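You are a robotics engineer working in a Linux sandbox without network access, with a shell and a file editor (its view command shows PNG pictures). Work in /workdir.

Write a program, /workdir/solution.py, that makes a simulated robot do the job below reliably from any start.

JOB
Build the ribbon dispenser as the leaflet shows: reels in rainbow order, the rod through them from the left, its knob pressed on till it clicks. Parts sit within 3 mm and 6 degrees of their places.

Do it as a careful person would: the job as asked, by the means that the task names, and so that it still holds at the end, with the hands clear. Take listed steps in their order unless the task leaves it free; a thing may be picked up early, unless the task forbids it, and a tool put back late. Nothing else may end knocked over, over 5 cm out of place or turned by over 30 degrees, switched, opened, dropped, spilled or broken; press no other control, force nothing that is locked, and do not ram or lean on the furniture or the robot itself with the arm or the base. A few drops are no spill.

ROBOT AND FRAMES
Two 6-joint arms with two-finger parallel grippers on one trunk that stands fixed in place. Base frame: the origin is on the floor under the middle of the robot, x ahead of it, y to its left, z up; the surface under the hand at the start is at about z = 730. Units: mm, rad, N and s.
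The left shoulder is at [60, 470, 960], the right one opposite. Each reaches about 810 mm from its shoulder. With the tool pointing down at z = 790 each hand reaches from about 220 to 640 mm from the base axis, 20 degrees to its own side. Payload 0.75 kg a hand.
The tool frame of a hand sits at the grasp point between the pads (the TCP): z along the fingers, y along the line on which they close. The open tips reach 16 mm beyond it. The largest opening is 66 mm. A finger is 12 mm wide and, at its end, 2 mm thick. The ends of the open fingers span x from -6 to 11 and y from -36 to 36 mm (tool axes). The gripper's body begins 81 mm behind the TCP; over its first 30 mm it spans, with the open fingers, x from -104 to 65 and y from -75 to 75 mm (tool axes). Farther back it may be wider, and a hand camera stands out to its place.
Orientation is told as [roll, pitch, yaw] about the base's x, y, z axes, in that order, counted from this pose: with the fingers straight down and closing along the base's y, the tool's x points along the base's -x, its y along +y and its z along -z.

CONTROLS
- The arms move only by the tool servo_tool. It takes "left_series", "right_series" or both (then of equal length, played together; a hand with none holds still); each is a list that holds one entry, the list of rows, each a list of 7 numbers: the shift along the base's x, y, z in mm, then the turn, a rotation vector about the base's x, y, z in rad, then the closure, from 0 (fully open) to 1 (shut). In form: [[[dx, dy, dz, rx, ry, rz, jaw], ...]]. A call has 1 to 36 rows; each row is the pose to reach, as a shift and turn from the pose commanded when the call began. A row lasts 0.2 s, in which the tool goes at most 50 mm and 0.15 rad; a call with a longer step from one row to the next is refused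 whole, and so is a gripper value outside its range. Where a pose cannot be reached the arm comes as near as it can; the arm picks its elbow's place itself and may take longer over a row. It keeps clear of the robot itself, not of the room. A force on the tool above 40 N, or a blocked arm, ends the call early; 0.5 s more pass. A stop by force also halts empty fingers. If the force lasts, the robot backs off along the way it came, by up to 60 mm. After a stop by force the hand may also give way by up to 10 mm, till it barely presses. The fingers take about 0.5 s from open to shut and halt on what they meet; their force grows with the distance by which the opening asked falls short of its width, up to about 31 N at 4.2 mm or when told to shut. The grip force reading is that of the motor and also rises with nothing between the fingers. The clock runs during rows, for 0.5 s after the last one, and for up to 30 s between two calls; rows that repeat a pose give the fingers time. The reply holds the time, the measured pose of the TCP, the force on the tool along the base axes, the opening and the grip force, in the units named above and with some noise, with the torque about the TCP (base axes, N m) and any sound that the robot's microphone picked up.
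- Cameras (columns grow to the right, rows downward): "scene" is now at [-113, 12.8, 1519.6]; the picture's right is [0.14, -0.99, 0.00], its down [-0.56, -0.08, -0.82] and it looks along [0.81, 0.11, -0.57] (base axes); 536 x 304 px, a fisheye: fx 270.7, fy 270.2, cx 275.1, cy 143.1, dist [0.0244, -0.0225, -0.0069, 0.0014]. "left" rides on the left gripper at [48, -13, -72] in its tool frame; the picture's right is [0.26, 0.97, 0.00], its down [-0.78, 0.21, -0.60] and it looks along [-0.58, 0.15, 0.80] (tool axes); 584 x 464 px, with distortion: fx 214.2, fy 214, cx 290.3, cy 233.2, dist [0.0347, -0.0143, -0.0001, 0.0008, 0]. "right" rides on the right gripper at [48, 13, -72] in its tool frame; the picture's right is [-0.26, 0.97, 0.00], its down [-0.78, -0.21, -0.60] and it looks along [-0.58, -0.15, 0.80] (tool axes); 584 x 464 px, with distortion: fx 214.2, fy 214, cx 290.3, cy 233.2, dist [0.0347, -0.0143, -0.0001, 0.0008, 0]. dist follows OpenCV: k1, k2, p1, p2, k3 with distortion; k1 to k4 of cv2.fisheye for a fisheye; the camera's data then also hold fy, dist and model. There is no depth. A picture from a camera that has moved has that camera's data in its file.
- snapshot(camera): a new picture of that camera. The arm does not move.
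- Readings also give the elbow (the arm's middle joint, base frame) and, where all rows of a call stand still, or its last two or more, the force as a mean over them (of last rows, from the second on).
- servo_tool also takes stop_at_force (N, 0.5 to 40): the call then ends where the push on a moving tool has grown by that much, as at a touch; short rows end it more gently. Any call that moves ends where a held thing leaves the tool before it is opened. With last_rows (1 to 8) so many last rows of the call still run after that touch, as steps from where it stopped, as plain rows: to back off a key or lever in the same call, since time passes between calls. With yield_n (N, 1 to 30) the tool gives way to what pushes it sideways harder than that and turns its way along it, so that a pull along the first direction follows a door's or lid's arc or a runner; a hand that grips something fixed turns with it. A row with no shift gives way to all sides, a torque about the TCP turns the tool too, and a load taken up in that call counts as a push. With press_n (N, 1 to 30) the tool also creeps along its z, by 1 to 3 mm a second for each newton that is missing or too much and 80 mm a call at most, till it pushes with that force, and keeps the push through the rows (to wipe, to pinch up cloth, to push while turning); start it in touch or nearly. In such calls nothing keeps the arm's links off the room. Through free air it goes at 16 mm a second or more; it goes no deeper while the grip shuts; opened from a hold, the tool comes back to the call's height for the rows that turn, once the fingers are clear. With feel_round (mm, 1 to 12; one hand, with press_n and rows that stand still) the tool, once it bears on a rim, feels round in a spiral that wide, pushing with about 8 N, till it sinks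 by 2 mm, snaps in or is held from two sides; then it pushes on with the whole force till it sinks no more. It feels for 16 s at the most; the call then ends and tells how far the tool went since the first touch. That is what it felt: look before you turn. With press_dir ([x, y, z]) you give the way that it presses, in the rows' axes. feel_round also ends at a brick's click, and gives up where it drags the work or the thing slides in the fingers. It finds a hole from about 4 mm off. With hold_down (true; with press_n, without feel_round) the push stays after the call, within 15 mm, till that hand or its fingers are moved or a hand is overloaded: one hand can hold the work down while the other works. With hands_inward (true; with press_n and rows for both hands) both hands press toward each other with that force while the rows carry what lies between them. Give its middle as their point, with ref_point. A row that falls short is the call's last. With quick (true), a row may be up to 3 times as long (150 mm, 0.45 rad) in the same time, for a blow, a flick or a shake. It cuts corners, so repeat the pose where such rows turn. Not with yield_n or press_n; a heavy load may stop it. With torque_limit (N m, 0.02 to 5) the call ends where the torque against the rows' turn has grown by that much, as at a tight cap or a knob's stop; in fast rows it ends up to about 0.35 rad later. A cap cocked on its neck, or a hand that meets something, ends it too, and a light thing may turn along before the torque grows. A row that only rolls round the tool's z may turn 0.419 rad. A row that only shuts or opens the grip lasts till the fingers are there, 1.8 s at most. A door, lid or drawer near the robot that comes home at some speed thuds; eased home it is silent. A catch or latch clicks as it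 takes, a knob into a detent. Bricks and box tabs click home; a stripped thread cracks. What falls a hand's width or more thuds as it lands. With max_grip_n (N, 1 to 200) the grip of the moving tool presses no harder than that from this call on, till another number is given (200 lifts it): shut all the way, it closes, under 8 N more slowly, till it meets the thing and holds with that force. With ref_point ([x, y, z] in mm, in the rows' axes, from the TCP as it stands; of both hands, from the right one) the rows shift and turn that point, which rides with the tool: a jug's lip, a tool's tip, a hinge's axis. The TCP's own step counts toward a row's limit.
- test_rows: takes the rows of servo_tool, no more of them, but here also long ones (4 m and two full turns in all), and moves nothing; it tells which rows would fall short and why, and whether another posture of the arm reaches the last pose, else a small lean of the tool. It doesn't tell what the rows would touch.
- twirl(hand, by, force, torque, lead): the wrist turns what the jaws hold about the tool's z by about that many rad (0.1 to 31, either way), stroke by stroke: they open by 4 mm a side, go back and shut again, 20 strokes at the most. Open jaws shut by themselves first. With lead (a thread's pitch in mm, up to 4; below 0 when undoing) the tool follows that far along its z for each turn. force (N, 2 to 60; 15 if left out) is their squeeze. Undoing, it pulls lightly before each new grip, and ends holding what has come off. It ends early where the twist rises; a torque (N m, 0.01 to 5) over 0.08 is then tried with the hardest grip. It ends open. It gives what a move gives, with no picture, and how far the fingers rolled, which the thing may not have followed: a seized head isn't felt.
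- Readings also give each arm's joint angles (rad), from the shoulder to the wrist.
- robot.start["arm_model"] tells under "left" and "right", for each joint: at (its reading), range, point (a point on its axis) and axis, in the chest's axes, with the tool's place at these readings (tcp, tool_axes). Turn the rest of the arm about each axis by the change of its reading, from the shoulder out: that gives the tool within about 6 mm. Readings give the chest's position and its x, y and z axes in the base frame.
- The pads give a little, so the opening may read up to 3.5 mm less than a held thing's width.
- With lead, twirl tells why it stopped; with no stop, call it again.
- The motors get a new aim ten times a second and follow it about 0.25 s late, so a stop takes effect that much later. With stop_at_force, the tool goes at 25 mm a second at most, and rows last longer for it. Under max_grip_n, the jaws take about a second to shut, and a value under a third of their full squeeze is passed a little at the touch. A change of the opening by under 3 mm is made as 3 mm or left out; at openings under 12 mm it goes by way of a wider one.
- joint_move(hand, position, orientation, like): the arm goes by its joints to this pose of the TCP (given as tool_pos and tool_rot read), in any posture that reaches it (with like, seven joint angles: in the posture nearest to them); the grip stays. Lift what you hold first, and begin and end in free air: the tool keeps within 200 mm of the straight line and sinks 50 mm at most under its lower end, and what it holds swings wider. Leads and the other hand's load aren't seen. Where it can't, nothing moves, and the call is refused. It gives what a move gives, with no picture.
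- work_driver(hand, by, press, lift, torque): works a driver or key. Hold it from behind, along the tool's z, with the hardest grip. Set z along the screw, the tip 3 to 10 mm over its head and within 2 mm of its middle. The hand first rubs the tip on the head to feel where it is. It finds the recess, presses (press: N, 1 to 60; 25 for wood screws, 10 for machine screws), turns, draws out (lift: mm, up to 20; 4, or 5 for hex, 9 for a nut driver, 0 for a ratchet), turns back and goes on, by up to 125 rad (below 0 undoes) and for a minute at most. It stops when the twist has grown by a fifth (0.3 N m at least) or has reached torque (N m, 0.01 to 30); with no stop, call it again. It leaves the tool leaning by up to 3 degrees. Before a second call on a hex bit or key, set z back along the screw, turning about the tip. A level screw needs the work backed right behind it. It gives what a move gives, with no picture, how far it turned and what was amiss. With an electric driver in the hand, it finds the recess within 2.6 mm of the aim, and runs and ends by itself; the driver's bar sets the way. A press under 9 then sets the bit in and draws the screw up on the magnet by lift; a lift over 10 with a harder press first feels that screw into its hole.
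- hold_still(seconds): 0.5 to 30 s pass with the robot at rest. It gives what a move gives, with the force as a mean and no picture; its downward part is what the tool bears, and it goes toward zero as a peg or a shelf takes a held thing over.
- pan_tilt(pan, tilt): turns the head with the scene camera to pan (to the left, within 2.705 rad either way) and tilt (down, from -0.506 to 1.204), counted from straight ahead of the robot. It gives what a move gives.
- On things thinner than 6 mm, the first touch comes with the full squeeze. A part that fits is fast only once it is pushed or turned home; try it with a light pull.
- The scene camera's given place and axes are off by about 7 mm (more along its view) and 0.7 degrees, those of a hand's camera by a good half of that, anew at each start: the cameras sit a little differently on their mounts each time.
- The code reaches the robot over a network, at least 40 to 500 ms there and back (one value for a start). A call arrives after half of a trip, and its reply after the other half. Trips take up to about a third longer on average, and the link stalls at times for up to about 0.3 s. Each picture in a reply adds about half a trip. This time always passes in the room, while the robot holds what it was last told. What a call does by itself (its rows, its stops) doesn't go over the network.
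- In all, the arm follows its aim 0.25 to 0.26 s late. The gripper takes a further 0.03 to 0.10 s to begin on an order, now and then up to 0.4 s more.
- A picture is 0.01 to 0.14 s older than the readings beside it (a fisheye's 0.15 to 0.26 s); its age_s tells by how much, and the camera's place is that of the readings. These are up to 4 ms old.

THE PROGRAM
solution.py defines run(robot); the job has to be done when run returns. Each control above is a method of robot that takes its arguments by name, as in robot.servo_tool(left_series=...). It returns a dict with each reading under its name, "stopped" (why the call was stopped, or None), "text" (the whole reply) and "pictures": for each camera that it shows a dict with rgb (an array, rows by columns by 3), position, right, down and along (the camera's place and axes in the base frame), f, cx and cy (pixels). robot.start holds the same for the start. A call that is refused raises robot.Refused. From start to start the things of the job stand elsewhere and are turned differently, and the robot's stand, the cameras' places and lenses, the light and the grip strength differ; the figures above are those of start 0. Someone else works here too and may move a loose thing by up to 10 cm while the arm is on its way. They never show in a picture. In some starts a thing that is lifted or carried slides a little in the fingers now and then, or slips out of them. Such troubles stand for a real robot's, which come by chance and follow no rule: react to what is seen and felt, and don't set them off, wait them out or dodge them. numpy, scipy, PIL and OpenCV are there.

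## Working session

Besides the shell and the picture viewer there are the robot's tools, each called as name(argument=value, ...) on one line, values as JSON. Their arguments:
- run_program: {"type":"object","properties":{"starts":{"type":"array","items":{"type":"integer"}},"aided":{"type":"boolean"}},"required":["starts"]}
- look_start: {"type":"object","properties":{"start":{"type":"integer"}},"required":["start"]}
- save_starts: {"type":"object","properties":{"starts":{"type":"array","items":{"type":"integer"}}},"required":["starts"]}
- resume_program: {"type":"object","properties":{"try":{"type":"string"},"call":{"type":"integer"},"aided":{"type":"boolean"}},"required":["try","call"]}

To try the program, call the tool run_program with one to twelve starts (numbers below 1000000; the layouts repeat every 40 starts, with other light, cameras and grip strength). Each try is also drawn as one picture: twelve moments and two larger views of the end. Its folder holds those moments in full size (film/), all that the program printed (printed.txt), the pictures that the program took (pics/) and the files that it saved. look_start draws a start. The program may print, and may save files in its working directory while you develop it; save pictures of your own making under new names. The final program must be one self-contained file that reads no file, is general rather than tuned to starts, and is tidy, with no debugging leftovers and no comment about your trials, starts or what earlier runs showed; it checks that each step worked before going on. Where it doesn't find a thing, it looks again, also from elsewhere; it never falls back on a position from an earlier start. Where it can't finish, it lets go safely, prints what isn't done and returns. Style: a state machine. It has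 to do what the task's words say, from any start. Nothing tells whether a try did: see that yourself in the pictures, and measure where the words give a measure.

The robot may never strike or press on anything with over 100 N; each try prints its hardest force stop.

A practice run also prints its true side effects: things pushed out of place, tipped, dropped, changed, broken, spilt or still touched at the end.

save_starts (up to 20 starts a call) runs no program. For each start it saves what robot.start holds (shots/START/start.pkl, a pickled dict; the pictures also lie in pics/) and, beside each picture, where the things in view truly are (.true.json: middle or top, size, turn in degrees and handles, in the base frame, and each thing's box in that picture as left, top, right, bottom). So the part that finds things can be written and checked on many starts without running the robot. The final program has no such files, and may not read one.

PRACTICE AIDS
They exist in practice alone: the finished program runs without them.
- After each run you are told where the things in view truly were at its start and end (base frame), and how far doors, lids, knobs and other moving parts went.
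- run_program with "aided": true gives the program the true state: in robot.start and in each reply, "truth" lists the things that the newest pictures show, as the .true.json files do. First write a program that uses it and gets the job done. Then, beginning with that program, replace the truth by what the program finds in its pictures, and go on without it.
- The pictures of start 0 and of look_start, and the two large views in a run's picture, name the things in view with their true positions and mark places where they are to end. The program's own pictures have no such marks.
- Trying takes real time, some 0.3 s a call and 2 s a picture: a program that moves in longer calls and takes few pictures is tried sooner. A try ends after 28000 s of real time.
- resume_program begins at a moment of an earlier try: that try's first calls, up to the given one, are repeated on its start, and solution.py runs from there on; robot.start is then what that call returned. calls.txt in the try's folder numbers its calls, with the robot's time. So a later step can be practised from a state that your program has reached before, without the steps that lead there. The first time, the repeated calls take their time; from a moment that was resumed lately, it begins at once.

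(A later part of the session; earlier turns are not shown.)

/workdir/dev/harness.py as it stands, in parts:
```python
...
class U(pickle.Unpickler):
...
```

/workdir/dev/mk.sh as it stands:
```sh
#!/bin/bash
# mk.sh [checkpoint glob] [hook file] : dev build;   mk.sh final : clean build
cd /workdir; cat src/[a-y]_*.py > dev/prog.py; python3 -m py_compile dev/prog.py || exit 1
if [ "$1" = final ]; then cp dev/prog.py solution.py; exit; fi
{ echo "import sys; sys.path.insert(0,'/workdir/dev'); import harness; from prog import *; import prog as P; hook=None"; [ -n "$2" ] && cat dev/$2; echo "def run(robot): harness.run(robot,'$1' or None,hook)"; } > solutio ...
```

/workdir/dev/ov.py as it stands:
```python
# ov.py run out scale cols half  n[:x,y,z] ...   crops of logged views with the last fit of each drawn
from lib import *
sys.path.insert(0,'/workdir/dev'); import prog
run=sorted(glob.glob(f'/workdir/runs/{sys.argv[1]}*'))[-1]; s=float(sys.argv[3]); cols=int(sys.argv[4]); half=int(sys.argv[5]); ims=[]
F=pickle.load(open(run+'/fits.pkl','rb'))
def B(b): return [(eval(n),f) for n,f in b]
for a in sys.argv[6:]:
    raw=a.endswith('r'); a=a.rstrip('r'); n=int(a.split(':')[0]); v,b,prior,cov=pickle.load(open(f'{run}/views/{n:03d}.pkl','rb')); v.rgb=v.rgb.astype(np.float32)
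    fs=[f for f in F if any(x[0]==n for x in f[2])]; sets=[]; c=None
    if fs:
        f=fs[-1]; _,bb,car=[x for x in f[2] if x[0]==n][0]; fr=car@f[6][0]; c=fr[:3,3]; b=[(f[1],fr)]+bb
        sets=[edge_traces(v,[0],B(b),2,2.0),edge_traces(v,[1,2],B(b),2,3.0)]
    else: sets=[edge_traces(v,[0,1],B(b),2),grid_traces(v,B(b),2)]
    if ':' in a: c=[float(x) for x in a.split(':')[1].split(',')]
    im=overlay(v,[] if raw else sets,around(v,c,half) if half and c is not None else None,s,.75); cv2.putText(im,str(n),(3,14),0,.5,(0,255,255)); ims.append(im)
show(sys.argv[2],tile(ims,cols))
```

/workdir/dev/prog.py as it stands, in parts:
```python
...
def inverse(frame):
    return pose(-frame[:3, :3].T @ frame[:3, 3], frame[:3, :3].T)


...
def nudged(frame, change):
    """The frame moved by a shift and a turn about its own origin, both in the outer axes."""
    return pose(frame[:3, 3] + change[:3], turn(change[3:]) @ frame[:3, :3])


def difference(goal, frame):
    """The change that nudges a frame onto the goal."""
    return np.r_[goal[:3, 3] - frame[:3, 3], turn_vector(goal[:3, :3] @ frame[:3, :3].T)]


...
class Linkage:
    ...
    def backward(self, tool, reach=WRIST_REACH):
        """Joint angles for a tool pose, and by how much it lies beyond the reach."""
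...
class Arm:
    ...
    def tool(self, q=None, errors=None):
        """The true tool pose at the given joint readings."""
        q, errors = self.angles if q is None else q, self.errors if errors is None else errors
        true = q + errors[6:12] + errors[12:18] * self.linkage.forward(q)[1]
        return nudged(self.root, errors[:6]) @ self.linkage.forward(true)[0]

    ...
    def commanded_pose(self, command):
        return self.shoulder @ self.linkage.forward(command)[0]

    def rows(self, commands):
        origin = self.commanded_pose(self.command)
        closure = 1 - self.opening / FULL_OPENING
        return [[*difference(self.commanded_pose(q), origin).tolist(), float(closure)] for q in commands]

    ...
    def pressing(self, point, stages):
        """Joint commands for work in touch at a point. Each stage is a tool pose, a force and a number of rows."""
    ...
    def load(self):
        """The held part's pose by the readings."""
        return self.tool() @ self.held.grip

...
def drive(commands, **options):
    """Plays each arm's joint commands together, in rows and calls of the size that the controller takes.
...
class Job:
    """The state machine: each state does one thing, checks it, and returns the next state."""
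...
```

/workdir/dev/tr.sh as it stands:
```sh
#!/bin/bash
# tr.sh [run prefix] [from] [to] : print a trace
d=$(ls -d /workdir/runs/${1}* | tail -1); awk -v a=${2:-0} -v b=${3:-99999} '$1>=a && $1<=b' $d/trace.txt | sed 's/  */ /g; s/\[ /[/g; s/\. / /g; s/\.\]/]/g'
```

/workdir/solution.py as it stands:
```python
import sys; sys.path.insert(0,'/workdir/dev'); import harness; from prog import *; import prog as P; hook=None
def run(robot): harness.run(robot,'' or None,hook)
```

```bash
cd /workdir/dev; cat > t24.py <<'E'
from lib import *
import harness
np.set_printoptions(precision=0,suppress=True,linewidth=200)
for rid in sys.argv[1:]:
    run=glob.glob(f'/workdir/runs/{rid}')[0]; L=pickle.load(open(run+'/log.pkl','rb'))
    ck=sorted(glob.glob(run+'/ck/*press_knob*'))[0]; job,_,n0=harness.U(open(ck,'rb')).load(); arms={a.name:a for a in job.bench.arms}
    C={h:a.commanded_pose(a.command) for h,a in arms.items()}; last={h:a.angles for h,a in arms.items()}; rows=[]
    for n,name,k,r in L:
        if n<=n0 or name!='servo_tool': continue
        if 'left_series' not in k or 'right_series' not in k: break
        s=[]
        for h,a in arms.items():
            C[h]=nudged(C[h],np.array(k[h+'_series'][0][-1][:6])); c=a.linkage.backward(inverse(a.shoulder)@C[h],700)[0]
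            if not r['stopped']: last[h]=np.delete(r[h+'_joint angles'],2)
            s+=[h[0],1000*(c-last[h]),'%.0f'%np.linalg.norm(difference(C[h],a.commanded_pose(last[h]))[:3]),r[h+'_force'][1]]
        rows.append((n,*s,'STOP'*bool(r['stopped']),'snap'*('snap' in r['text'])))
        if r['stopped'] or 'snap' in r['text']: break
    print(rid); [print(*x) for x in rows[-3:]]
E
python3 t24.py 028_start2 029_start10 029_start27 029_start1 029_start5 029_start11
```

```text
028_start2
311 l [117. -44. -25.  14.   5.  16.] 89 11.5 r [114. -20. -18.  38.   7.   5.] 63 -17.5  
312 l [126. -33. -29.  16.   3.   7.] 93 17.9 r [123.  -9. -19.  41.   8.   1.] 66 -19.4  
313 l [135. -47. -26.  23.   2.   2.] 102 -3.1 r [138.  -4. -21.  43.   6.  -1.] 73 0.9 STOP snap
029_start10
280 l [106. -43. -15.  22.   2.   3.] 77 13.3 r [104. -35. -11.  27.   1.   3.] 68 -13.9  
281 l [117. -43. -16.  32.   2.  -9.] 84 15.4 r [118. -31. -15.  27.   3.   4.] 76 -15.4  
282 l [126. -44. -17.  33.   0. -13.] 89 1.3 r [132. -27. -20.  27.   4.   5.] 83 0.8 STOP 
029_start27
364 l [110. -47. -30.  16.  -4.  11.] 83 16.8 r [115. -29. -20.  33.  12.   6.] 59 -19.8  
365 l [119. -47. -29.  25.  -2.  -3.] 89 18.8 r [125. -26. -23.  37.  12.   9.] 63 -21.8  
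366 l [  4. -21.  -9.  -1.  -3.   2.] 18 -1.4 r [  2. -17.  -4.   4.   0.   6.] 10 -0.4  
029_start1
283 l [100. -44. -20.  16.  -0.  10.] 70 13.8 r [108. -28. -16.  41.  -6.  -5.] 67 -17.8  
284 l [111. -45. -19.  24.   6.  -4.] 77 14.8 r [116. -31. -12.  46.  -6. -12.] 71 -17.4  
285 l [122. -45. -16.  19.   6.  11.] 82 17.2 r [123. -31. -14.  47.   1.   0.] 76 -19.8  snap
029_start5
269 l [ 86. -22. -17.  22.   8.   3.] 51 15.6 r [ 85. -42. -10.  11.  -3.  15.] 61 -12.0  
270 l [ 97. -23. -17.  28.   6.   3.] 57 15.5 r [ 99. -42. -22.   8.  -0.  17.] 70 -14.4  
271 l [108. -23. -16.  26.   7.   3.] 62 15.6 r [108. -43. -21.  13.   0.  12.] 75 -13.2  snap
029_start11
297 l [ 78. -23. -24.  21.   4.  -4.] 47 12.6 r [ 74. -38. -12.  23.  -1.   9.] 49 -11.0  
298 l [ 88. -24. -25.  21.   6.  -3.] 52 15.6 r [ 85. -37. -15.  24.  -1.   8.] 54 -11.4  
299 l [ 97. -24. -24.  26.   3.   0.] 57 16.8 r [ 93. -35. -18.  26.  -1.   0.] 59 -14.8  snap
```

```bash
cd /workdir/dev; ls ../runs/029_start10/ck | tail -32 | head -12 | xargs; cat > k10.py <<'E'
def hook(job,state):
    import numpy as np
    def exp():
        b=job.bench; homes={a:a.tool() for a in b.arms}
        def rep(tag):
            r=harness.L.log[-1][3]
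            P.say(tag,*[x for a in b.arms for x in(a.name[0],difference(a.tool(),homes[a])[:3],np.array(r[a.name+'_force']))],[l for l in r['text'].split('\n') if not l.startswith(('left_','right_','chest','head','t:','right joints','left joints'))])
        def go(force,rows=4,**k):
            try: drive({a:a.pressing(a.tool()[:3,3],[(homes[a],force*np.array([0,-a.side,-0.08]),rows)]) for a in b.arms},**k)
            except (Interrupted,job.robot.Refused) as e: P.say('EXC',e)
            rep(f'F{force} {k}')
        go(6); go(12)
        go(14,hands_inward=True,press_n=11)
        job.robot.hold_still(seconds=0.5); rep('hold')
        go(16,hands_inward=True,press_n=13)
        go(19,hands_inward=True,press_n=15)
        go(22,hands_inward=True,press_n=18)
        go(25,hands_inward=True,press_n=21)
        job.robot.hold_still(seconds=0.5); rep('hold')
        return None
    P.Job.exp=lambda s: exp()
    return job.exp
E
./mk.sh '029_start10/ck/274_press_knob.pkl' k10.py
```

```text
247_take.pkl 256_review_grip.pkl 257_offer_knob.pkl 259_back_rod.pkl 267_set_knob.pkl 274_press_knob.pkl 282_recover.pkl 284_tug_knob.pkl 284_withdraw.pkl 294_release.pkl 297_check.pkl 298_choose.pkl
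```

resume_program(try="029_start10", call=274)

```text
start 10: the program ran to its end; ended at 692 s after 9 calls; force stops 0; side effects: rd cheek0 is still touched; rd knob is still touched; picture: runs/030_start10/film.png
truly, at the start (base frame, mm): end cheek middle [625.0, 260.0, 777.0], turned -90.0 degrees; end cheek middle [625.0, 180.0, 777.0], turned -90.0 degrees; red satin reel middle [625.0, -290.0, 763.0], turned 9.0 degrees; orange satin reel middle [525.0, -350.0, 763.0], turned 10.0 degrees; yellow satin reel middle [525.0, -230.0, 763.0], turned 15.0 degrees; green satin reel middle [625.0, -230.0, 763.0], turned 11.0 degrees; blue satin reel middle [525.0, -290.0, 763.0], turned 12.0 degrees; purple satin reel middle [625.0, -350.0, 763.0], turned 7.0 degrees; reel rod middle [454.0, 217.0, 753.0], turned 0.0 degrees; tie rail middle [462.0, -43.0, 741.0], turned -104.0 degrees; rod knob middle [421.0, -290.0, 747.0], turned 180.0 degrees; folded yellow t-shirt middle [555.0, -555.0, 761.0], turned -89.0 degrees; folded yellow t-shirt middle [565.0, -551.0, 740.0], turned -91.0 degrees; ribbon project board middle [520.0, -30.0, 741.0], turned -90.0 degrees; dispenser base middle [550.0, -50.0, 752.0], turned -90.0 degrees
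truly, at the end (base frame, mm): end cheek middle [543.0, 28.0, 784.0], turned -90.0 degrees; end cheek middle [549.0, -115.0, 790.0], turned -90.0 degrees; red satin reel middle [545.0, 11.0, 779.0], turned -1.0 degrees; orange satin reel middle [545.0, -11.0, 779.0], turned -11.0 degrees; yellow satin reel middle [546.0, -33.0, 780.0], turned -17.0 degrees; green satin reel middle [546.0, -56.0, 781.0], turned -165.0 degrees; blue satin reel middle [547.0, -77.0, 782.0], turned -20.0 degrees; purple satin reel middle [548.0, -100.0, 783.0], turned -20.0 degrees; reel rod middle [545.0, -35.0, 784.0], turned -1.0 degrees; tie rail middle [458.0, -39.0, 741.0], turned -103.0 degrees; rod knob middle [549.0, -131.0, 788.0], turned -74.0 degrees; dispenser base middle [546.0, -45.0, 752.0], turned -90.0 degrees; ribbon project board middle [515.0, -25.0, 741.0], turned -90.0 degrees; dispenser leaflet middle [890.0, -62.0, 863.0], turned -94.0 degrees; folded yellow t-shirt middle [565.0, -551.0, 740.0], turned -91.0 degrees; folded yellow t-shirt middle [555.0, -555.0, 761.0], turned -89.0 degrees
```

```bash
cd /workdir/dev; ./tr.sh 030
```

```text
274 0 STATE <lambda> knob
275 680 F6 {} l [-1 -0.3 -0.9] [-0.9 4.7 -2.3] r [-0.2 1 0.1] [2 -4.8 -2 ] []
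276 682 F12 {} l [-0.3 -1 0.5] [0.7 10.2 -2 ] r [-0 0.6 -0 ] [2.2 -11.4 -3.1] []
277 684 F14 {'hands_inward': True, 'press_n': 11} l [1.8 -1.1 1.8] [-2.1 15 -1.6] r [3 0.1 1.8] [0.9 -14.4 -1.4] []
278 685 hold l [1.8 -1.1 1.8] [-2.3 16.2 -1.6] r [3 0.1 1.8] [1.9 -14 -2.6] []
279 686 F16 {'hands_inward': True, 'press_n': 13} l [3.3 -1 3.3] [-1.6 19.3 -0.3] r [3.3 0.8 3.2] [-0.2 -17.3 -1.4] []
280 688 SOUND ['heard: snap']
280 688 F19 {'hands_inward': True, 'press_n': 15} l [-1.5 -20.1 14.8] [1.2 14.3 2.4] r [-4.3 14.6 4.1] [-3.8 -17.2 -2.7] ['heard: snap']
281 690 F22 {'hands_inward': True, 'press_n': 18} l [3.8 -19.6 11.2] [1.3 19.5 8.7] r [-2.4 14.6 6.1] [-8 -22.3 0.2] []
282 691 STOPPED stopped in row 3 (right hand): the arm was blocked; the commanded pose is now the measured one
282 691 EXC stopped in row 3 (right hand): the arm was blocked; the commanded pose is now the measured one
282 691 F25 {'hands_inward': True, 'press_n': 21} l [11.6 -20.3 18.5] [2.8 -0.9 0.8] r [-0.7 15.9 8.8] [1.9 1 -0.7] ['stops so far: 1', 'stopped in row 3 (right hand): the arm was blocked; the commanded pose is now the measured one']
283 692 hold l [11.6 -20.3 18.5] [2.1 0 -0.3] r [-0.7 15.9 8.8] [1.4 1.5 -0.9] ['stops so far: 1']
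283 692 END real 37 s
```

```bash
cd /workdir/dev; f(){ ./tr.sh $1 $2 $3 | sed 's/ sd \[.*//; s/array//g'; }; f 029_start18 292 319 | grep -v -e STATE -e ' cam ' -e KNOB; echo; f 029_start13 262 272 | grep -v -e STATE -e ' cam '; python3 ov.py 029_start18 a 3 2 75 315:0,-80,43 318:0,92,43; python3 ov.py 029_start13 b 3 2 75 272:0,92,43 273:0,92,43
```

```text
292 686 move l 4 at [-3.9 117 51.1] err [-0.6 0.7 -1 0.2 -0 -0.1] F [-5 3 1]
292 686 aim short 0.7 beside 0.9 trim [0.7 0 1.1 -0.1 0 0.1]
293 687 move l 4 at [-4.5 117.9 50.2] err [-1.3 1.5 -1.9 0.2 0.1 -0 ] F [-5 3 1]
293 687 aim short 1.5 beside 1.3 trim [1.1 0 1.6 -0.2 0 0.1]
294 689 move l 4 at [-3.3 117.1 51.5] err [-0.5 0.7 -1.1 0.1 -0 0.2] F [-5 4 0]
294 689 aim short 0.8 beside 1.6 trim [0.8 0 1.4 -0.2 0 -0.1]
295 691 move l 5 at [-3.9 102.7 50.9] err [-0.8 0.6 -1.5 0.2 0.1 -0.2] F [-5 4 1]
295 691 aim short 0.6 beside 1.1 trim [0.8 0 1.5 -0.2 0 0.1]
296 692 move l 4 at [-4.9 88.9 51.2] err [-1.7 -0 -1.3 0.1 0.3 -0.3] F [-4 3 1]
296 692 aim short 0.0 beside 1.9 trim [1.5 0 1.4 -0.1 0 0.2]
297 694 move l 2 at [-3.8 89.9 51.1] err [-1.2 -1.5 -1.3 0.3 -0 -0.5] F [4 -4 -3]
297 694 aim short -1.5 beside 0.8 trim [1.4 0 1.4 -0.2 0 0.4]
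298 695 move l 2 at [-3.8 89.9 51.1] err [-1.2 -1.3 -1.2 0.3 -0 -0.5] F [5 -4 -2]
298 695 aim short -1.2 beside 0.5 trim [1.4 0 1.3 -0.3 0 0.5]
300 698 jaw l 38 37.5
301 701 move l 9 at [-15.8 106.4 95 ] err [0.4 -0.4 -1.1 -0.1 -0 -0 ] F [4 -2 -2]
302 701 fit ROD 22 0.56 [-0.2 -1 0.3 0.2 -0 0.2]
302 701 colour 0.62
304 712 move l 43 at [-170.2 405.1 254.2] err [1.1 -0.7 0.1 -0 -0.2 -0.1] F [4 -1 1]
305 719 move r 30 at [-129.2 -273.2 64.2] err [0.7 0.1 -0 -0.2 -0.3 -0.1] F [0 0 2]
306 719 colour 0.95
307 722 move r 8 at [-130.5 -250.5 20.2] err [-1.2 -1.9 -0.6 -0.1 0.5 -0.3] F [-2 -1 2]
308 723 move r 1 at [-128.7 -248.2 21.3] err [0.6 0.3 0.6 0.2 -0.2 0.3] F [0 0 -1]
309 723 colour 0.94
310 724 jaw r 0 20.7
312 727 move r 7 at [-127.9 -248.3 56.8] err [0.1 -0 0.9 -0 -0.1 0.4] F [2 2 -3]
314 732 move r 20 at [-3 -130.7 81.1] err [-2 -0.1 0.2 0 0.4 0.1] F [-4 -3 2]
315 732 fit BASE 136 0.76 [0.1 -0.1 -0 0 0.1 0 ]
315 732 fit ROD 3 0.14 [-0.1 -0.2 -0 0 0 -0.1]
315 732 PRINT the rod's end is not seen well
317 743 move l 41 at [-0.3 142.6 50.8] err [0.4 0.4 -0.4 0.1 0 -0.1] F [-4 3 2]
318 743 fit ROD 6 0.16 [0.2 0.9 -0.1 -0 0 -0 ]
318 743 PRINT the rod's head is not where it was

262 579 move l 4 at [-0.2 107.1 50.9] err [2.5 4.6 -2.1 1 0.3 0.2] F [-4 9 5]
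262 579 aim short 4.8 beside 5.2 trim [1.1 0 1.2 -0.3 0 -0.1]
263 581 move l 7 at [-1.8 115.6 50.8] err [0.9 -0.4 -2.2 0.4 0.1 0 ] F [-3 3 1]
263 581 aim short -0.3 beside 2.3 trim [-0.1 0 1.8 -0.3 0 -0.1]
264 583 move l 4 at [-4.4 116.8 51 ] err [-0.5 0.8 -2.6 0.1 0.1 0 ] F [-4 4 1]
264 583 aim short 0.8 beside 0.7 trim [0.3 0 2.3 -0.2 0 -0 ]
265 585 move l 5 at [-1.5 106.7 50.5] err [2 5 -3.6 0.7 0.3 0.2] F [-4 9 1]
265 585 aim short 5.1 beside 4.0 trim [0.3 0 2.3 -0.2 0 -0 ]
266 587 move l 6 at [1.8 98.6 49.2] err [5.3 10.1 -5 1.2 0.3 0.5] F [-4 12 3]
266 587 aim short 10.3 beside 9.3 trim [0.3 0 2.3 -0.2 0 -0 ]
267 589 move l 4 at [2 98.1 49.6] err [5.6 9.7 -4.6 1.1 0.3 0.5] F [-2 7 -1]
267 589 aim short 9.9 beside 9.1 trim [0.3 0 2.3 -0.2 0 -0 ]
268 590 move l 4 at [3.7 96 53.1] err [7.2 7.5 -1 1.1 -0.2 0.1] F [-4 10 0]
268 590 aim short 7.7 beside 7.8 trim [0.3 0 2.3 -0.2 0 -0 ]
270 593 jaw l 38 37.8
271 596 move l 9 at [-13.8 113.8 95.3] err [-0.9 -0.1 -1.4 0.1 -0.2 0.1] F [3 -6 -2]
272 596 fit ROD 8 0.19 [1 0.5 0.2 0.2 0 -0.4]
272 596 PRINT the rod is not seen where it was left
272 596 PRINT the rod has to be done againTraceback (most recent call last):
  File "/workdir/dev/ov.py", line 8, in <module>
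    raw=a.endswith('r'); a=a.rstrip('r'); n=int(a.split(':')[0]); v,b,prior,cov=pickle.load(open(f'{run}/views/{n:03d}.pkl','rb')); v.rgb=v.rgb.astype(np.float32)
                                                                                            ~~~~^^^^^^^^^^^^^^^^^^^^^^^^^^^^^^^^^
FileNotFoundError: [Errno 2] No such file or directory: '/workdir/runs/029_start13/views/273.pkl'
```

```bash
cd /workdir; ls; wc -l src/*; cat dev/mk.sh
```

```text
dev
pics
runs
shots
solution.py
src
start0
v
   96 src/a_geometry.py
  182 src/b_model.py
  285 src/c_vision.py
  164 src/d_search.py
  337 src/e_arm.py
  207 src/f_parts.py
  226 src/g_bench.py
  493 src/h_job.py
 1990 total
#!/bin/bash
# mk.sh [checkpoint glob] [hook file] : dev build;   mk.sh final : clean build
cd /workdir; cat src/[a-y]_*.py > dev/prog.py; python3 -m py_compile dev/prog.py || exit 1
if [ "$1" = final ]; then cp dev/prog.py solution.py; exit; fi
{ echo "import sys; sys.path.insert(0,'/workdir/dev'); import harness; from prog import *; import prog as P; hook=None"; [ -n "$2" ] && cat dev/$2; echo "def run(robot): harness.run(robot,'$1' or None,hook)"; } > solution.py
```

```bash
cd /workdir; sed -n 1,420p src/h_job.py
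```

```text
# ---------------------------------------------------------------- the job

SURVEY_VIEWS = ((0.0, 0.6, 270), (1.3, 0.6, 210), (0.0, 1.0, 240), (-1.2, 0.5, 200), (-2.2, 0.35, 190), (0.3, 0.25, 200))
HEAD_POSES = ((0.0, 0.75), (0.3, 0.65), (-0.3, 0.65), (0.0, 1.0))
REGRASP_COST = 1.5
MOST_SETBACKS = 10
KNOB_FORCES = (4, 8, 11, 13, 15, 17, 19, 21, 23, 25)
CHEEK_SEAT = BASE_TOP - TAB_DEPTH


def camera_toward_robot(tool):
    """A preference for poses whose camera sees the work from the front."""
    return 0.5 * (1 + tool[0, 0])


def camera_at_left(tool):
    return 0.5 * (1 - tool[1, 0])


def from_the_end(grasps, inward):
    """The grasps that slant in along the rod with the camera above, which leaves room for the other hand."""
    return [grasp for grasp in grasps if inward * grasp.pose[1, 2] > 0.45 and inward * grasp.pose[1, 0] > 0.45]


def offsets_round(step, way):
    """Shifts to try across a way: none at first, then a ring of them."""
    first = unit(np.cross(way, X))
    angles = np.array([0, 3, 1.5, 4.5, 0.75, 3.75, 2.25, 5.25]) * np.pi / 3
    ring = step * (np.outer(np.cos(angles), first) + np.outer(np.sin(angles), np.cross(way, first)))
    return np.vstack([np.zeros((2, 3)), ring])


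class Task:
    """A line of the leaflet: a part, its place on the base, and the state that puts it there."""

    def __init__(self, part, place, state, arms, preference=camera_toward_robot, grasps=None, heights=(0,)):
        self.part, self.place, self.state, self.arms = part, pose(place), state, arms
        self.preference, self.grasps, self.heights = preference, grasps or part.kind.grasps, heights
        self.done, self.setbacks = False, 0


class Job:
    """The state machine: each state does one thing, checks it, and returns the next state."""

    def __init__(self, robot):
        self.robot = robot
        self.bench = Bench(robot)
        self.head_poses = list(HEAD_POSES)
        self.scene = robot.start["pictures"]["scene"]
        self.tasks, self.inspected = [], False
        self.task = self.part = self.plan = self.arm = self.delivery = self.clear = self.view = None

    def run(self, state=None):
        state = state or self.find_kit
        while state:
            state = self.step(state)

    def step(self, state):
        try:
            return state()
        except (Interrupted, self.robot.Refused) as trouble:
            print(trouble)
            if state == self.finish:
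                return self.report
            if self.task is None:
                return self.turn_head
            self.task.setbacks += 1
            return self.recover if self.task.setbacks <= 2 * MOST_SETBACKS else self.finish

    # ------------------------------------------------------------ getting to know the table

    def find_kit(self):
        board, match = find_board(View(self.scene), self.bench.resting())
        if match < 0.45:
            return self.turn_head
        for arm in self.bench.arms:
            arm.place_board(board)
        return self.survey

    def turn_head(self):
        if not self.head_poses:
            print("the kit is not to be made out")
            return self.finish
        pan, tilt = self.head_poses.pop(0)
        self.robot.pan_tilt(pan=pan, tilt=tilt)
        self.robot.hold_still(seconds=0.5)
        self.scene = self.robot.snapshot(camera="scene")["pictures"]["scene"]
        return self.find_kit

    def survey(self):
        """Calibrates each arm with views of the kit, in which it also tells the reels apart and looks for the rail."""
        bench, views = self.bench, []
        for arm in (bench.right, bench.left):
            target = np.clip(carry(arm.root, (400, -arm.side * 290, 0)), (-70, -220, 0), (30, 260, 0))
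            seen = []
            for heading, tilt, distance in SURVEY_VIEWS:
                bench.travel(arm, bench.viewpoint(arm, target, distance, -arm.side * heading, tilt))
                seen += [view for view in [bench.look(arm)] if view.located]
            if len(seen) < 3:
                raise Interrupted(f"the {arm.name} camera does not make out the kit")
            views += seen
        bench.refine_base(views)
        bench.sort_reels(views)
        any(bench.spot(bench.rail, view) for view in views)
        self.tasks = self.leaflet()
        return self.choose

    def leaflet(self):
        bench = self.bench
        cheeks = [Task(cheek, (0, side * CHEEK_Y, CHEEK_SEAT), self.seat_cheek, bench.arms, grasps=FACE_GRASPS)
                  for cheek, side in zip(bench.cheeks, SIGNS)]
        reels = [Task(reel, (0, (2.5 - i) * POCKET_PITCH, REEL_REST), self.lay_reel, bench.arms, heights=(0, 2, 4, 6, 8))
                 for i, reel in enumerate(bench.reels)]
        return cheeks + reels + [
            Task(bench.rod, (0, ROD_END, ROD_HEIGHT), self.thread_rod, [bench.left], camera_at_left),
            Task(bench.knob, (0, -ROD_END, ROD_HEIGHT), self.offer_knob, [bench.right], None,
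                 from_the_end(KNOB_KIND.grasps, 1)),
            Task(bench.rail, (0, 0, CHEEK_SEAT + CHEEK_TOP + 5), self.fit_rail, bench.arms)]

    def choose(self):
        """Picks the leaflet's next line. The work so far is inspected before the rod and the rail, and at the end."""
        task = next((task for task in self.tasks if not task.done), None)
        if not self.inspected and (task is None or task.part in (self.bench.rod, self.bench.rail)):
            return self.inspect
        if task is None or task.setbacks > MOST_SETBACKS:
            return self.finish
        self.task, self.part = task, task.part
        return self.find if self.part.pose is None else self.prepare

    def inspect(self):
        """Measures the parts that were placed. One that is off is done again, unless the rod runs through it."""
        bench = self.bench
        views = []
        for arm, tool in bench.over_the_base():
            arm.opening = FULL_OPENING
            bench.travel(arm, tool)
            views.append(bench.look(arm))
        bench.refine_base(views)
        threaded = bench.rod.pose is not None and bench.on_axis(bench.rod, bench.rod.pose)
        for task in self.tasks:
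            if task.done and not self.in_place(task, views) and (task.part is bench.rail or not threaded):
                task.done = False
                task.setbacks += 1
        self.inspected = True
        return self.choose

    def in_place(self, task, views):
        bench, part = self.bench, task.part
        if not bench.refit(part, views, (1.5, 1.5, 1.5), (2, 2, 2)):
            print(f"the {part.name} is not seen where it was left")
            return False
        shift, angle = misfit(part, part.pose, bench.base @ task.place)
        if shift > 2.5 or angle > 5:
            print(f"the {part.name} is {shift:.1f} mm and {angle:.1f} degrees off its place")
        return shift <= 2.5 and angle <= 5

    # ------------------------------------------------------------ fetching a part

    def find(self):
        """Looks for the part from one place after another."""
        bench, part = self.bench, self.part
        near = np.array([-100.0, 0, 0]) if part.pose is None else carry(part.pose, part.shape.corners).mean(0)
        likely = [frame for frame in [part.pose, bench.base @ self.task.place, *part.stands] if frame is not None]
        part.pose = None
        for arm, tool in bench.lookouts(near):
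            arm.opening = FULL_OPENING
            bench.travel(arm, tool)
            if bench.spot(part, bench.look(arm), likely):
                return self.prepare
        print(f"the {part.name} is nowhere to be seen")
        return self.finish

    def stations(self):
        """The part's place in the dispenser, and the free spots where it can be set down."""
        bench, task, part = self.bench, self.task, self.part
        obstacles = bench.obstacles(part)
        return (Station(part, bench.base @ task.place, obstacles, task.preference, task.heights),
                [Station(part, place, obstacles, task.preference) for place in bench.free_places(part)])

    def prepare(self):
        """Plans to carry the part to its place, or to a free spot first where it has to be taken anew."""
        bench, task, part = self.bench, self.task, self.part
        target, rests = self.stations()
        source = Station(part, part.pose, target.obstacles, task.preference)
        self.plan, self.delivery = plan_carry(source, target, task.arms, task.grasps), task.state
        bound = self.plan.cost - REGRASP_COST
        for rest in rests if bound > 1 and not bench.on_axis(part, part.pose) else []:
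            second = plan_carry(rest, target, task.arms, task.grasps, bound)
            first = plan_carry(source, rest, bench.arms, part.kind.grasps, bound - second.cost)
            if first.arm is not None:
                self.plan, self.delivery, bound = first, self.set_down, first.cost + second.cost - 0.3
        if self.plan.arm is None:
            raise Interrupted(f"no grasp is found for the {part.name}")
        self.arm, self.inspected = self.plan.arm, False
        return self.take

    def take(self):
        """Shuts a hand on the part, after seeing it from above and again between the fingers."""
        bench, arm, part, grasp = self.bench, self.arm, self.part, self.plan.grasp
        part.pose, arm.opening = self.plan.start, grasp.opening
        bench.travel(arm, part.pose @ grasp.pose @ pose(-50 * Z))
        if not bench.refit(part, [bench.look(arm)]):
            raise Interrupted(f"the {part.name} is not where it was")
        bench.reach(arm, part.pose @ grasp.pose, 1.5)
        if not bench.refit(part, [bench.look(arm)], (1, 1, 0.3)):
            raise Interrupted(f"the {part.name} is not between the fingers")
        arm.set_opening(0)
        if not arm.grips(grasp):
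            raise Interrupted(f"the fingers missed the {part.name}")
        bench.note_grip(part, grasp, bench.look(arm, free=False))
        if bench.on_axis(part, part.pose):
            return self.push_rod if part is bench.rod else self.back_rod
        self.clear = shifted(arm.load(), 35 * Z)
        arm.move(arm.holding(self.clear), pace=8, free=False)
        return self.review_grip

    def review_grip(self):
        """Keeps to the plan if the part sits in the fingers as it was meant to; else finds where it can still go."""
        bench, arm, part = self.bench, self.arm, self.part
        bench.watch_grip(bench.look(arm))
        giving_up = self.task.setbacks > MOST_SETBACKS
        if giving_up or self.plan.upset_by(part.grip):
            target, rests = self.stations()
            choices = [(self.task.state, target)] * (self.delivery != self.set_down and not giving_up)
            grip = inverse(part.grip)
            for self.delivery, station in choices + [(self.set_down, rest) for rest in rests]:
                end = station.best(station.options(arm, grip), grip, part.grasp)[1]
                if end is not None:
                    self.plan.end, self.plan.grip = end, part.grip
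                    break
            else:
                self.plan.end, self.plan.grip = bench.lowered(part, arm.load()), part.grip
        return self.delivery

    def approach(self, offset):
        """Carries the part to an offset from its end pose and looks again at it and the base; gives that pose."""
        bench, arm, base = self.bench, self.arm, self.bench.base
        self.clear = shifted(self.plan.end, offset)
        bench.travel(arm, arm.holding(self.clear))
        self.view = bench.look(arm)
        if self.delivery != self.set_down:
            bench.refine_base([self.view])
            self.plan.end = bench.base @ inverse(base) @ self.plan.end
        bench.watch_grip(self.view)
        if self.plan.upset_by(self.part.grip):
            raise Interrupted(f"the {self.part.name} has slid in the fingers")
        return self.plan.end

    def release(self):
        bench, arm, part = self.bench, self.arm, self.part
        bench.unload()
        part.pose, part.grip, arm.held = self.plan.end, None, None
        arm.set_opening(part.grasp.opening)
        arm.move(arm.tool() @ pose(-50 * Z), pace=8, free=False)
        return self.check

    def check(self):
        """Sees whether the part has stayed where it was left."""
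        bench, task, part = self.bench, self.task, self.part
        views = [bench.look(self.arm)]
        if self.delivery == self.set_down:
            if not bench.refit(part, views, (1.5, 1.5, 1.5), (2, 2, 2)):
                raise Interrupted(f"the {part.name} is not where it was set down")
            return self.choose
        part.pose = pose((bench.base @ task.place)[:3, 3], part.pose[:3, :3])
        task.done = self.in_place(task, views)
        if not task.done:
            raise Interrupted(f"the {part.name} has to be done again")
        return self.choose

    # ------------------------------------------------------------ putting each kind of part in its place

    def set_down(self):
        arm, end = self.arm, self.approach(25 * Z)
        self.bench.reach(arm, arm.holding(shifted(end, 4 * Z)), 1.5)
        self.bench.watch_grip(self.bench.look(arm))
        arm.press(end[:3, 3], (arm.holding(end), -Z, 4))
        return self.release

    def seat_cheek(self):
        """Dips a corner of the tab into the slot, slides it against two walls, and rights the cheek going down."""
        bench, arm, end = self.bench, self.arm, self.approach(30 * Z)
        sides = np.array([1, np.sign(end[1, 3]), 1])
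        top = shifted(end, TAB_DEPTH * Z)
        corner = top[:3, 3] - sides * (18, 5, 0)

        def stage(shift, inward, backward, force=(0, 0, 0), rows=0):
            leaning = turned_about(top, corner, np.radians([inward * sides[1], -backward, 0]))
            return arm.holding(shifted(leaning, sides * shift)), sides * force, rows

        arm.move(stage((3, 2, 5), 6, 6)[0], pace=5)
        bench.watch_grip(bench.look(arm))
        bench.reach(arm, stage((3, 2, 2.5), 6, 6)[0], 1.2, 4)
        arm.press(corner, stage((3, 2, -1), 6, 6, (0, 0, -1.5), 3), stage((3, -1, -1.5), 6, 6, (0, -3, -1.5), 5),
                  stage((3, 0, -3), 4, 6, (0, -1, -1), 3), stage((-1, 0, -3), 1, 6, (-1.5, 0, -1), 5),
                  stage((-1, 0, -6), 0, 3, (-1.5, 0, -2), 3), stage((0, 0, -TAB_DEPTH), 0, 0, (0, 0, -3), 5))
        if bench.watch_grip(bench.look(arm, free=False))[2, 3] > end[2, 3] + 2.5:
            raise Interrupted("the cheek has not gone into its slot")
        return self.release

    def lay_reel(self):
        bench, arm, end = self.bench, self.arm, self.approach(32 * Z)
        bench.reach(arm, arm.holding(pose(np.r_[end[:2, 3], REEL_REST + 16.5], end[:3, :3])), 1.0, 6)
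        arm.move(arm.holding(end), pace=4, free=False)
        if bench.watch_grip(bench.look(arm, free=False))[2, 3] > max(end[2, 3], REEL_REST + 5) + 3:
            raise Interrupted(f"the {self.part.name} has not gone into its pocket")
        return self.release

    def threaded(self, depth, beside=0.0):
        """The rod through the left bore, aimed at or beside the right one, its tip so far past the left cheek's face."""
        far, near = (carry(cheek.pose, BORE_HEIGHT * Z) for cheek in self.bench.cheeks)
        axis, axes = unit(near - far - beside), self.plan.end[:3, :3]
        return pose(near + (SHAFT_LENGTH + 5 - depth) * axis, turn(np.cross(axes[:, 1], axis)) @ axes)

    def depth(self):
        return self.threaded(0)[1, 3] - self.arm.load()[1, 3]

    def thread_rod(self):
        self.approach((SHAFT_LENGTH + 13) * Y)
        return self.push_rod

    def push_rod(self):
        """Finds the left bore with the tip, pushes the rod through the reels, and finds the right bore."""
        aim = Aim(self.arm, -Y, -SHAFT_LENGTH * Y)
        home = SHAFT_LENGTH + CHEEK_Y + 5.6 - ROD_END
        if self.depth() < 6:
            aim.enter([shifted(self.threaded(0), shift) for shift in offsets_round(2.0, Y)], 10, 5.5)
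        for depth in np.linspace(25, 2 * CHEEK_Y - 15, 8):
            if depth > self.depth() and aim.go(self.threaded(depth))[0] > 8:
                raise Interrupted("the rod has met a reel")
        if self.depth() < 2 * CHEEK_Y + 6:
            aim.enter([self.threaded(2 * CHEEK_Y, shift) for shift in offsets_round(2.2, Y)], 10, 5.5)
        for _ in range(3):
            more = home - self.depth()
            if abs(more) > 0.7:
                aim.go(self.threaded(home + np.clip(more / 4, -2, 2)))
        return self.release

    def offer_knob(self):
        """Brings the knob to the rod's end and measures where that is."""
        bench = self.bench
        self.approach((0, -30, 28))
        if not bench.refit(bench.rod, [self.view], (0.7, 1.5, 0.4), (0.2, 0.2, 0.3)):
            print("the rod's end is not seen well")
        return self.back_rod

    def back_rod(self):
        """Sets the left hand's shut fingertips behind the rod's head, where that is to end."""
        bench, arm, rod = self.bench, self.bench.left, self.bench.rod
        home = pose((bench.base @ pose((0, ROD_END, ROD_HEIGHT)))[:3, 3])
        station = Station(rod, home, bench.obstacles(rod))
        plan = plan_carry(station, station, [arm], from_the_end(BACKING_POSES, -1))
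        if plan.arm is None:
            raise Interrupted("the rod's head cannot be reached")
        arm.opening = 0
        bench.travel(arm, shifted(plan.end @ plan.grasp.pose, 25 * Y))
        if not bench.refit(rod, [bench.look(arm)], (0.5, 2, 0.4), (0.2, 0.2, 0.3)):
            raise Interrupted("the rod's head is not where it was")
        bench.reach(arm, shifted(plan.end @ plan.grasp.pose, 5 * Y), 1.0, 6)
        bench.look(arm)
        bench.reach(arm, plan.end @ plan.grasp.pose, 0.8, 3)
        rod.pose = shifted(rod.pose, min(home[1, 3] - rod.pose[1, 3], 0) * Y)
        return self.set_knob

    def set_knob(self):
        bench, arm = self.bench, self.arm
        tip = pose(carry(bench.rod.pose, -SHAFT_LENGTH * Y), self.plan.end[:3, :3])
        self.clear = shifted(tip, -15 * Y)
        if not bench.on_axis(bench.knob, arm.load()):
            bench.reach(arm, arm.holding(self.clear), 1.5, 6)
            bench.watch_grip(bench.look(arm))
            Aim(arm, Y, np.zeros(3)).enter([shifted(tip, shift) for shift in offsets_round(1.8, Y)], 8, 5.5)
        return self.press_knob

    def press_knob(self):
        """Both hands push along the rod, harder and harder, till the knob clicks."""
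        bench = self.bench
        homes = {arm: arm.tool() for arm in bench.arms}
        for force in KNOB_FORCES:
            closed = (self.arm.tool() - homes[self.arm] - bench.left.tool() + homes[bench.left])[1, 3]
            if closed > 7.5:
                break
            goals = {bench.left: homes[bench.left], self.arm: shifted(homes[self.arm], closed * Y)}
            heard = drive({arm: arm.pressing(arm.tool()[:3, 3], [(goal, force * np.array([0, -arm.side, -0.08]), 4)])
                           for arm, goal in goals.items()})
            say('force', force, [difference(a.tool(), homes[a])[:3] for a in bench.arms])
            if "snap" in heard or "click" in heard:
                break
        bench.unload()
        return self.tug_knob

    def tug_knob(self):
        """Tries the knob with a light pull, which draws it off the rod if it is not fast, and centres the rod."""
        bench, arm = self.bench, self.arm
        if bench.left in bench.working:
            bench.left.move(shifted(bench.left.tool(), 20 * Y), pace=6, free=False)
            bench.park(bench.left)
        start = arm.tool()
        arm.press(arm.load()[:3, 3], (start, np.array([0, -3.0, 0]), 5))
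        say('tug', difference(arm.tool(), start)[:3])
        if arm.load()[1, 3] < self.plan.end[1, 3] - 7:
            arm.move(arm.holding(self.clear), pace=5, free=False)
            raise Interrupted("the knob is not fast on the rod")
        for _ in range(3):
            bench.unload()
            more = self.plan.end[1, 3] - arm.load()[1, 3]
            if abs(more) > 0.7:
                arm.move(shifted(start, (arm.tool()[1, 3] + more - start[1, 3]) * Y), pace=3, free=False)
        bench.rod.pose = shifted(bench.rod.pose, (arm.load()[1, 3] + 2 * ROD_END - bench.rod.pose[1, 3]) * Y)
        return self.release

    def fit_rail(self):
        """Lowers the rail onto the pegs, one end a little ahead of the other, and presses it level."""
        bench, arm = self.bench, self.arm
        end = self.approach(25 * Z)
        bench.reach(arm, arm.holding(shifted(end, 18 * Z)), 1.5, 6)
        view = bench.look(arm)
        bench.watch_grip(view)
```

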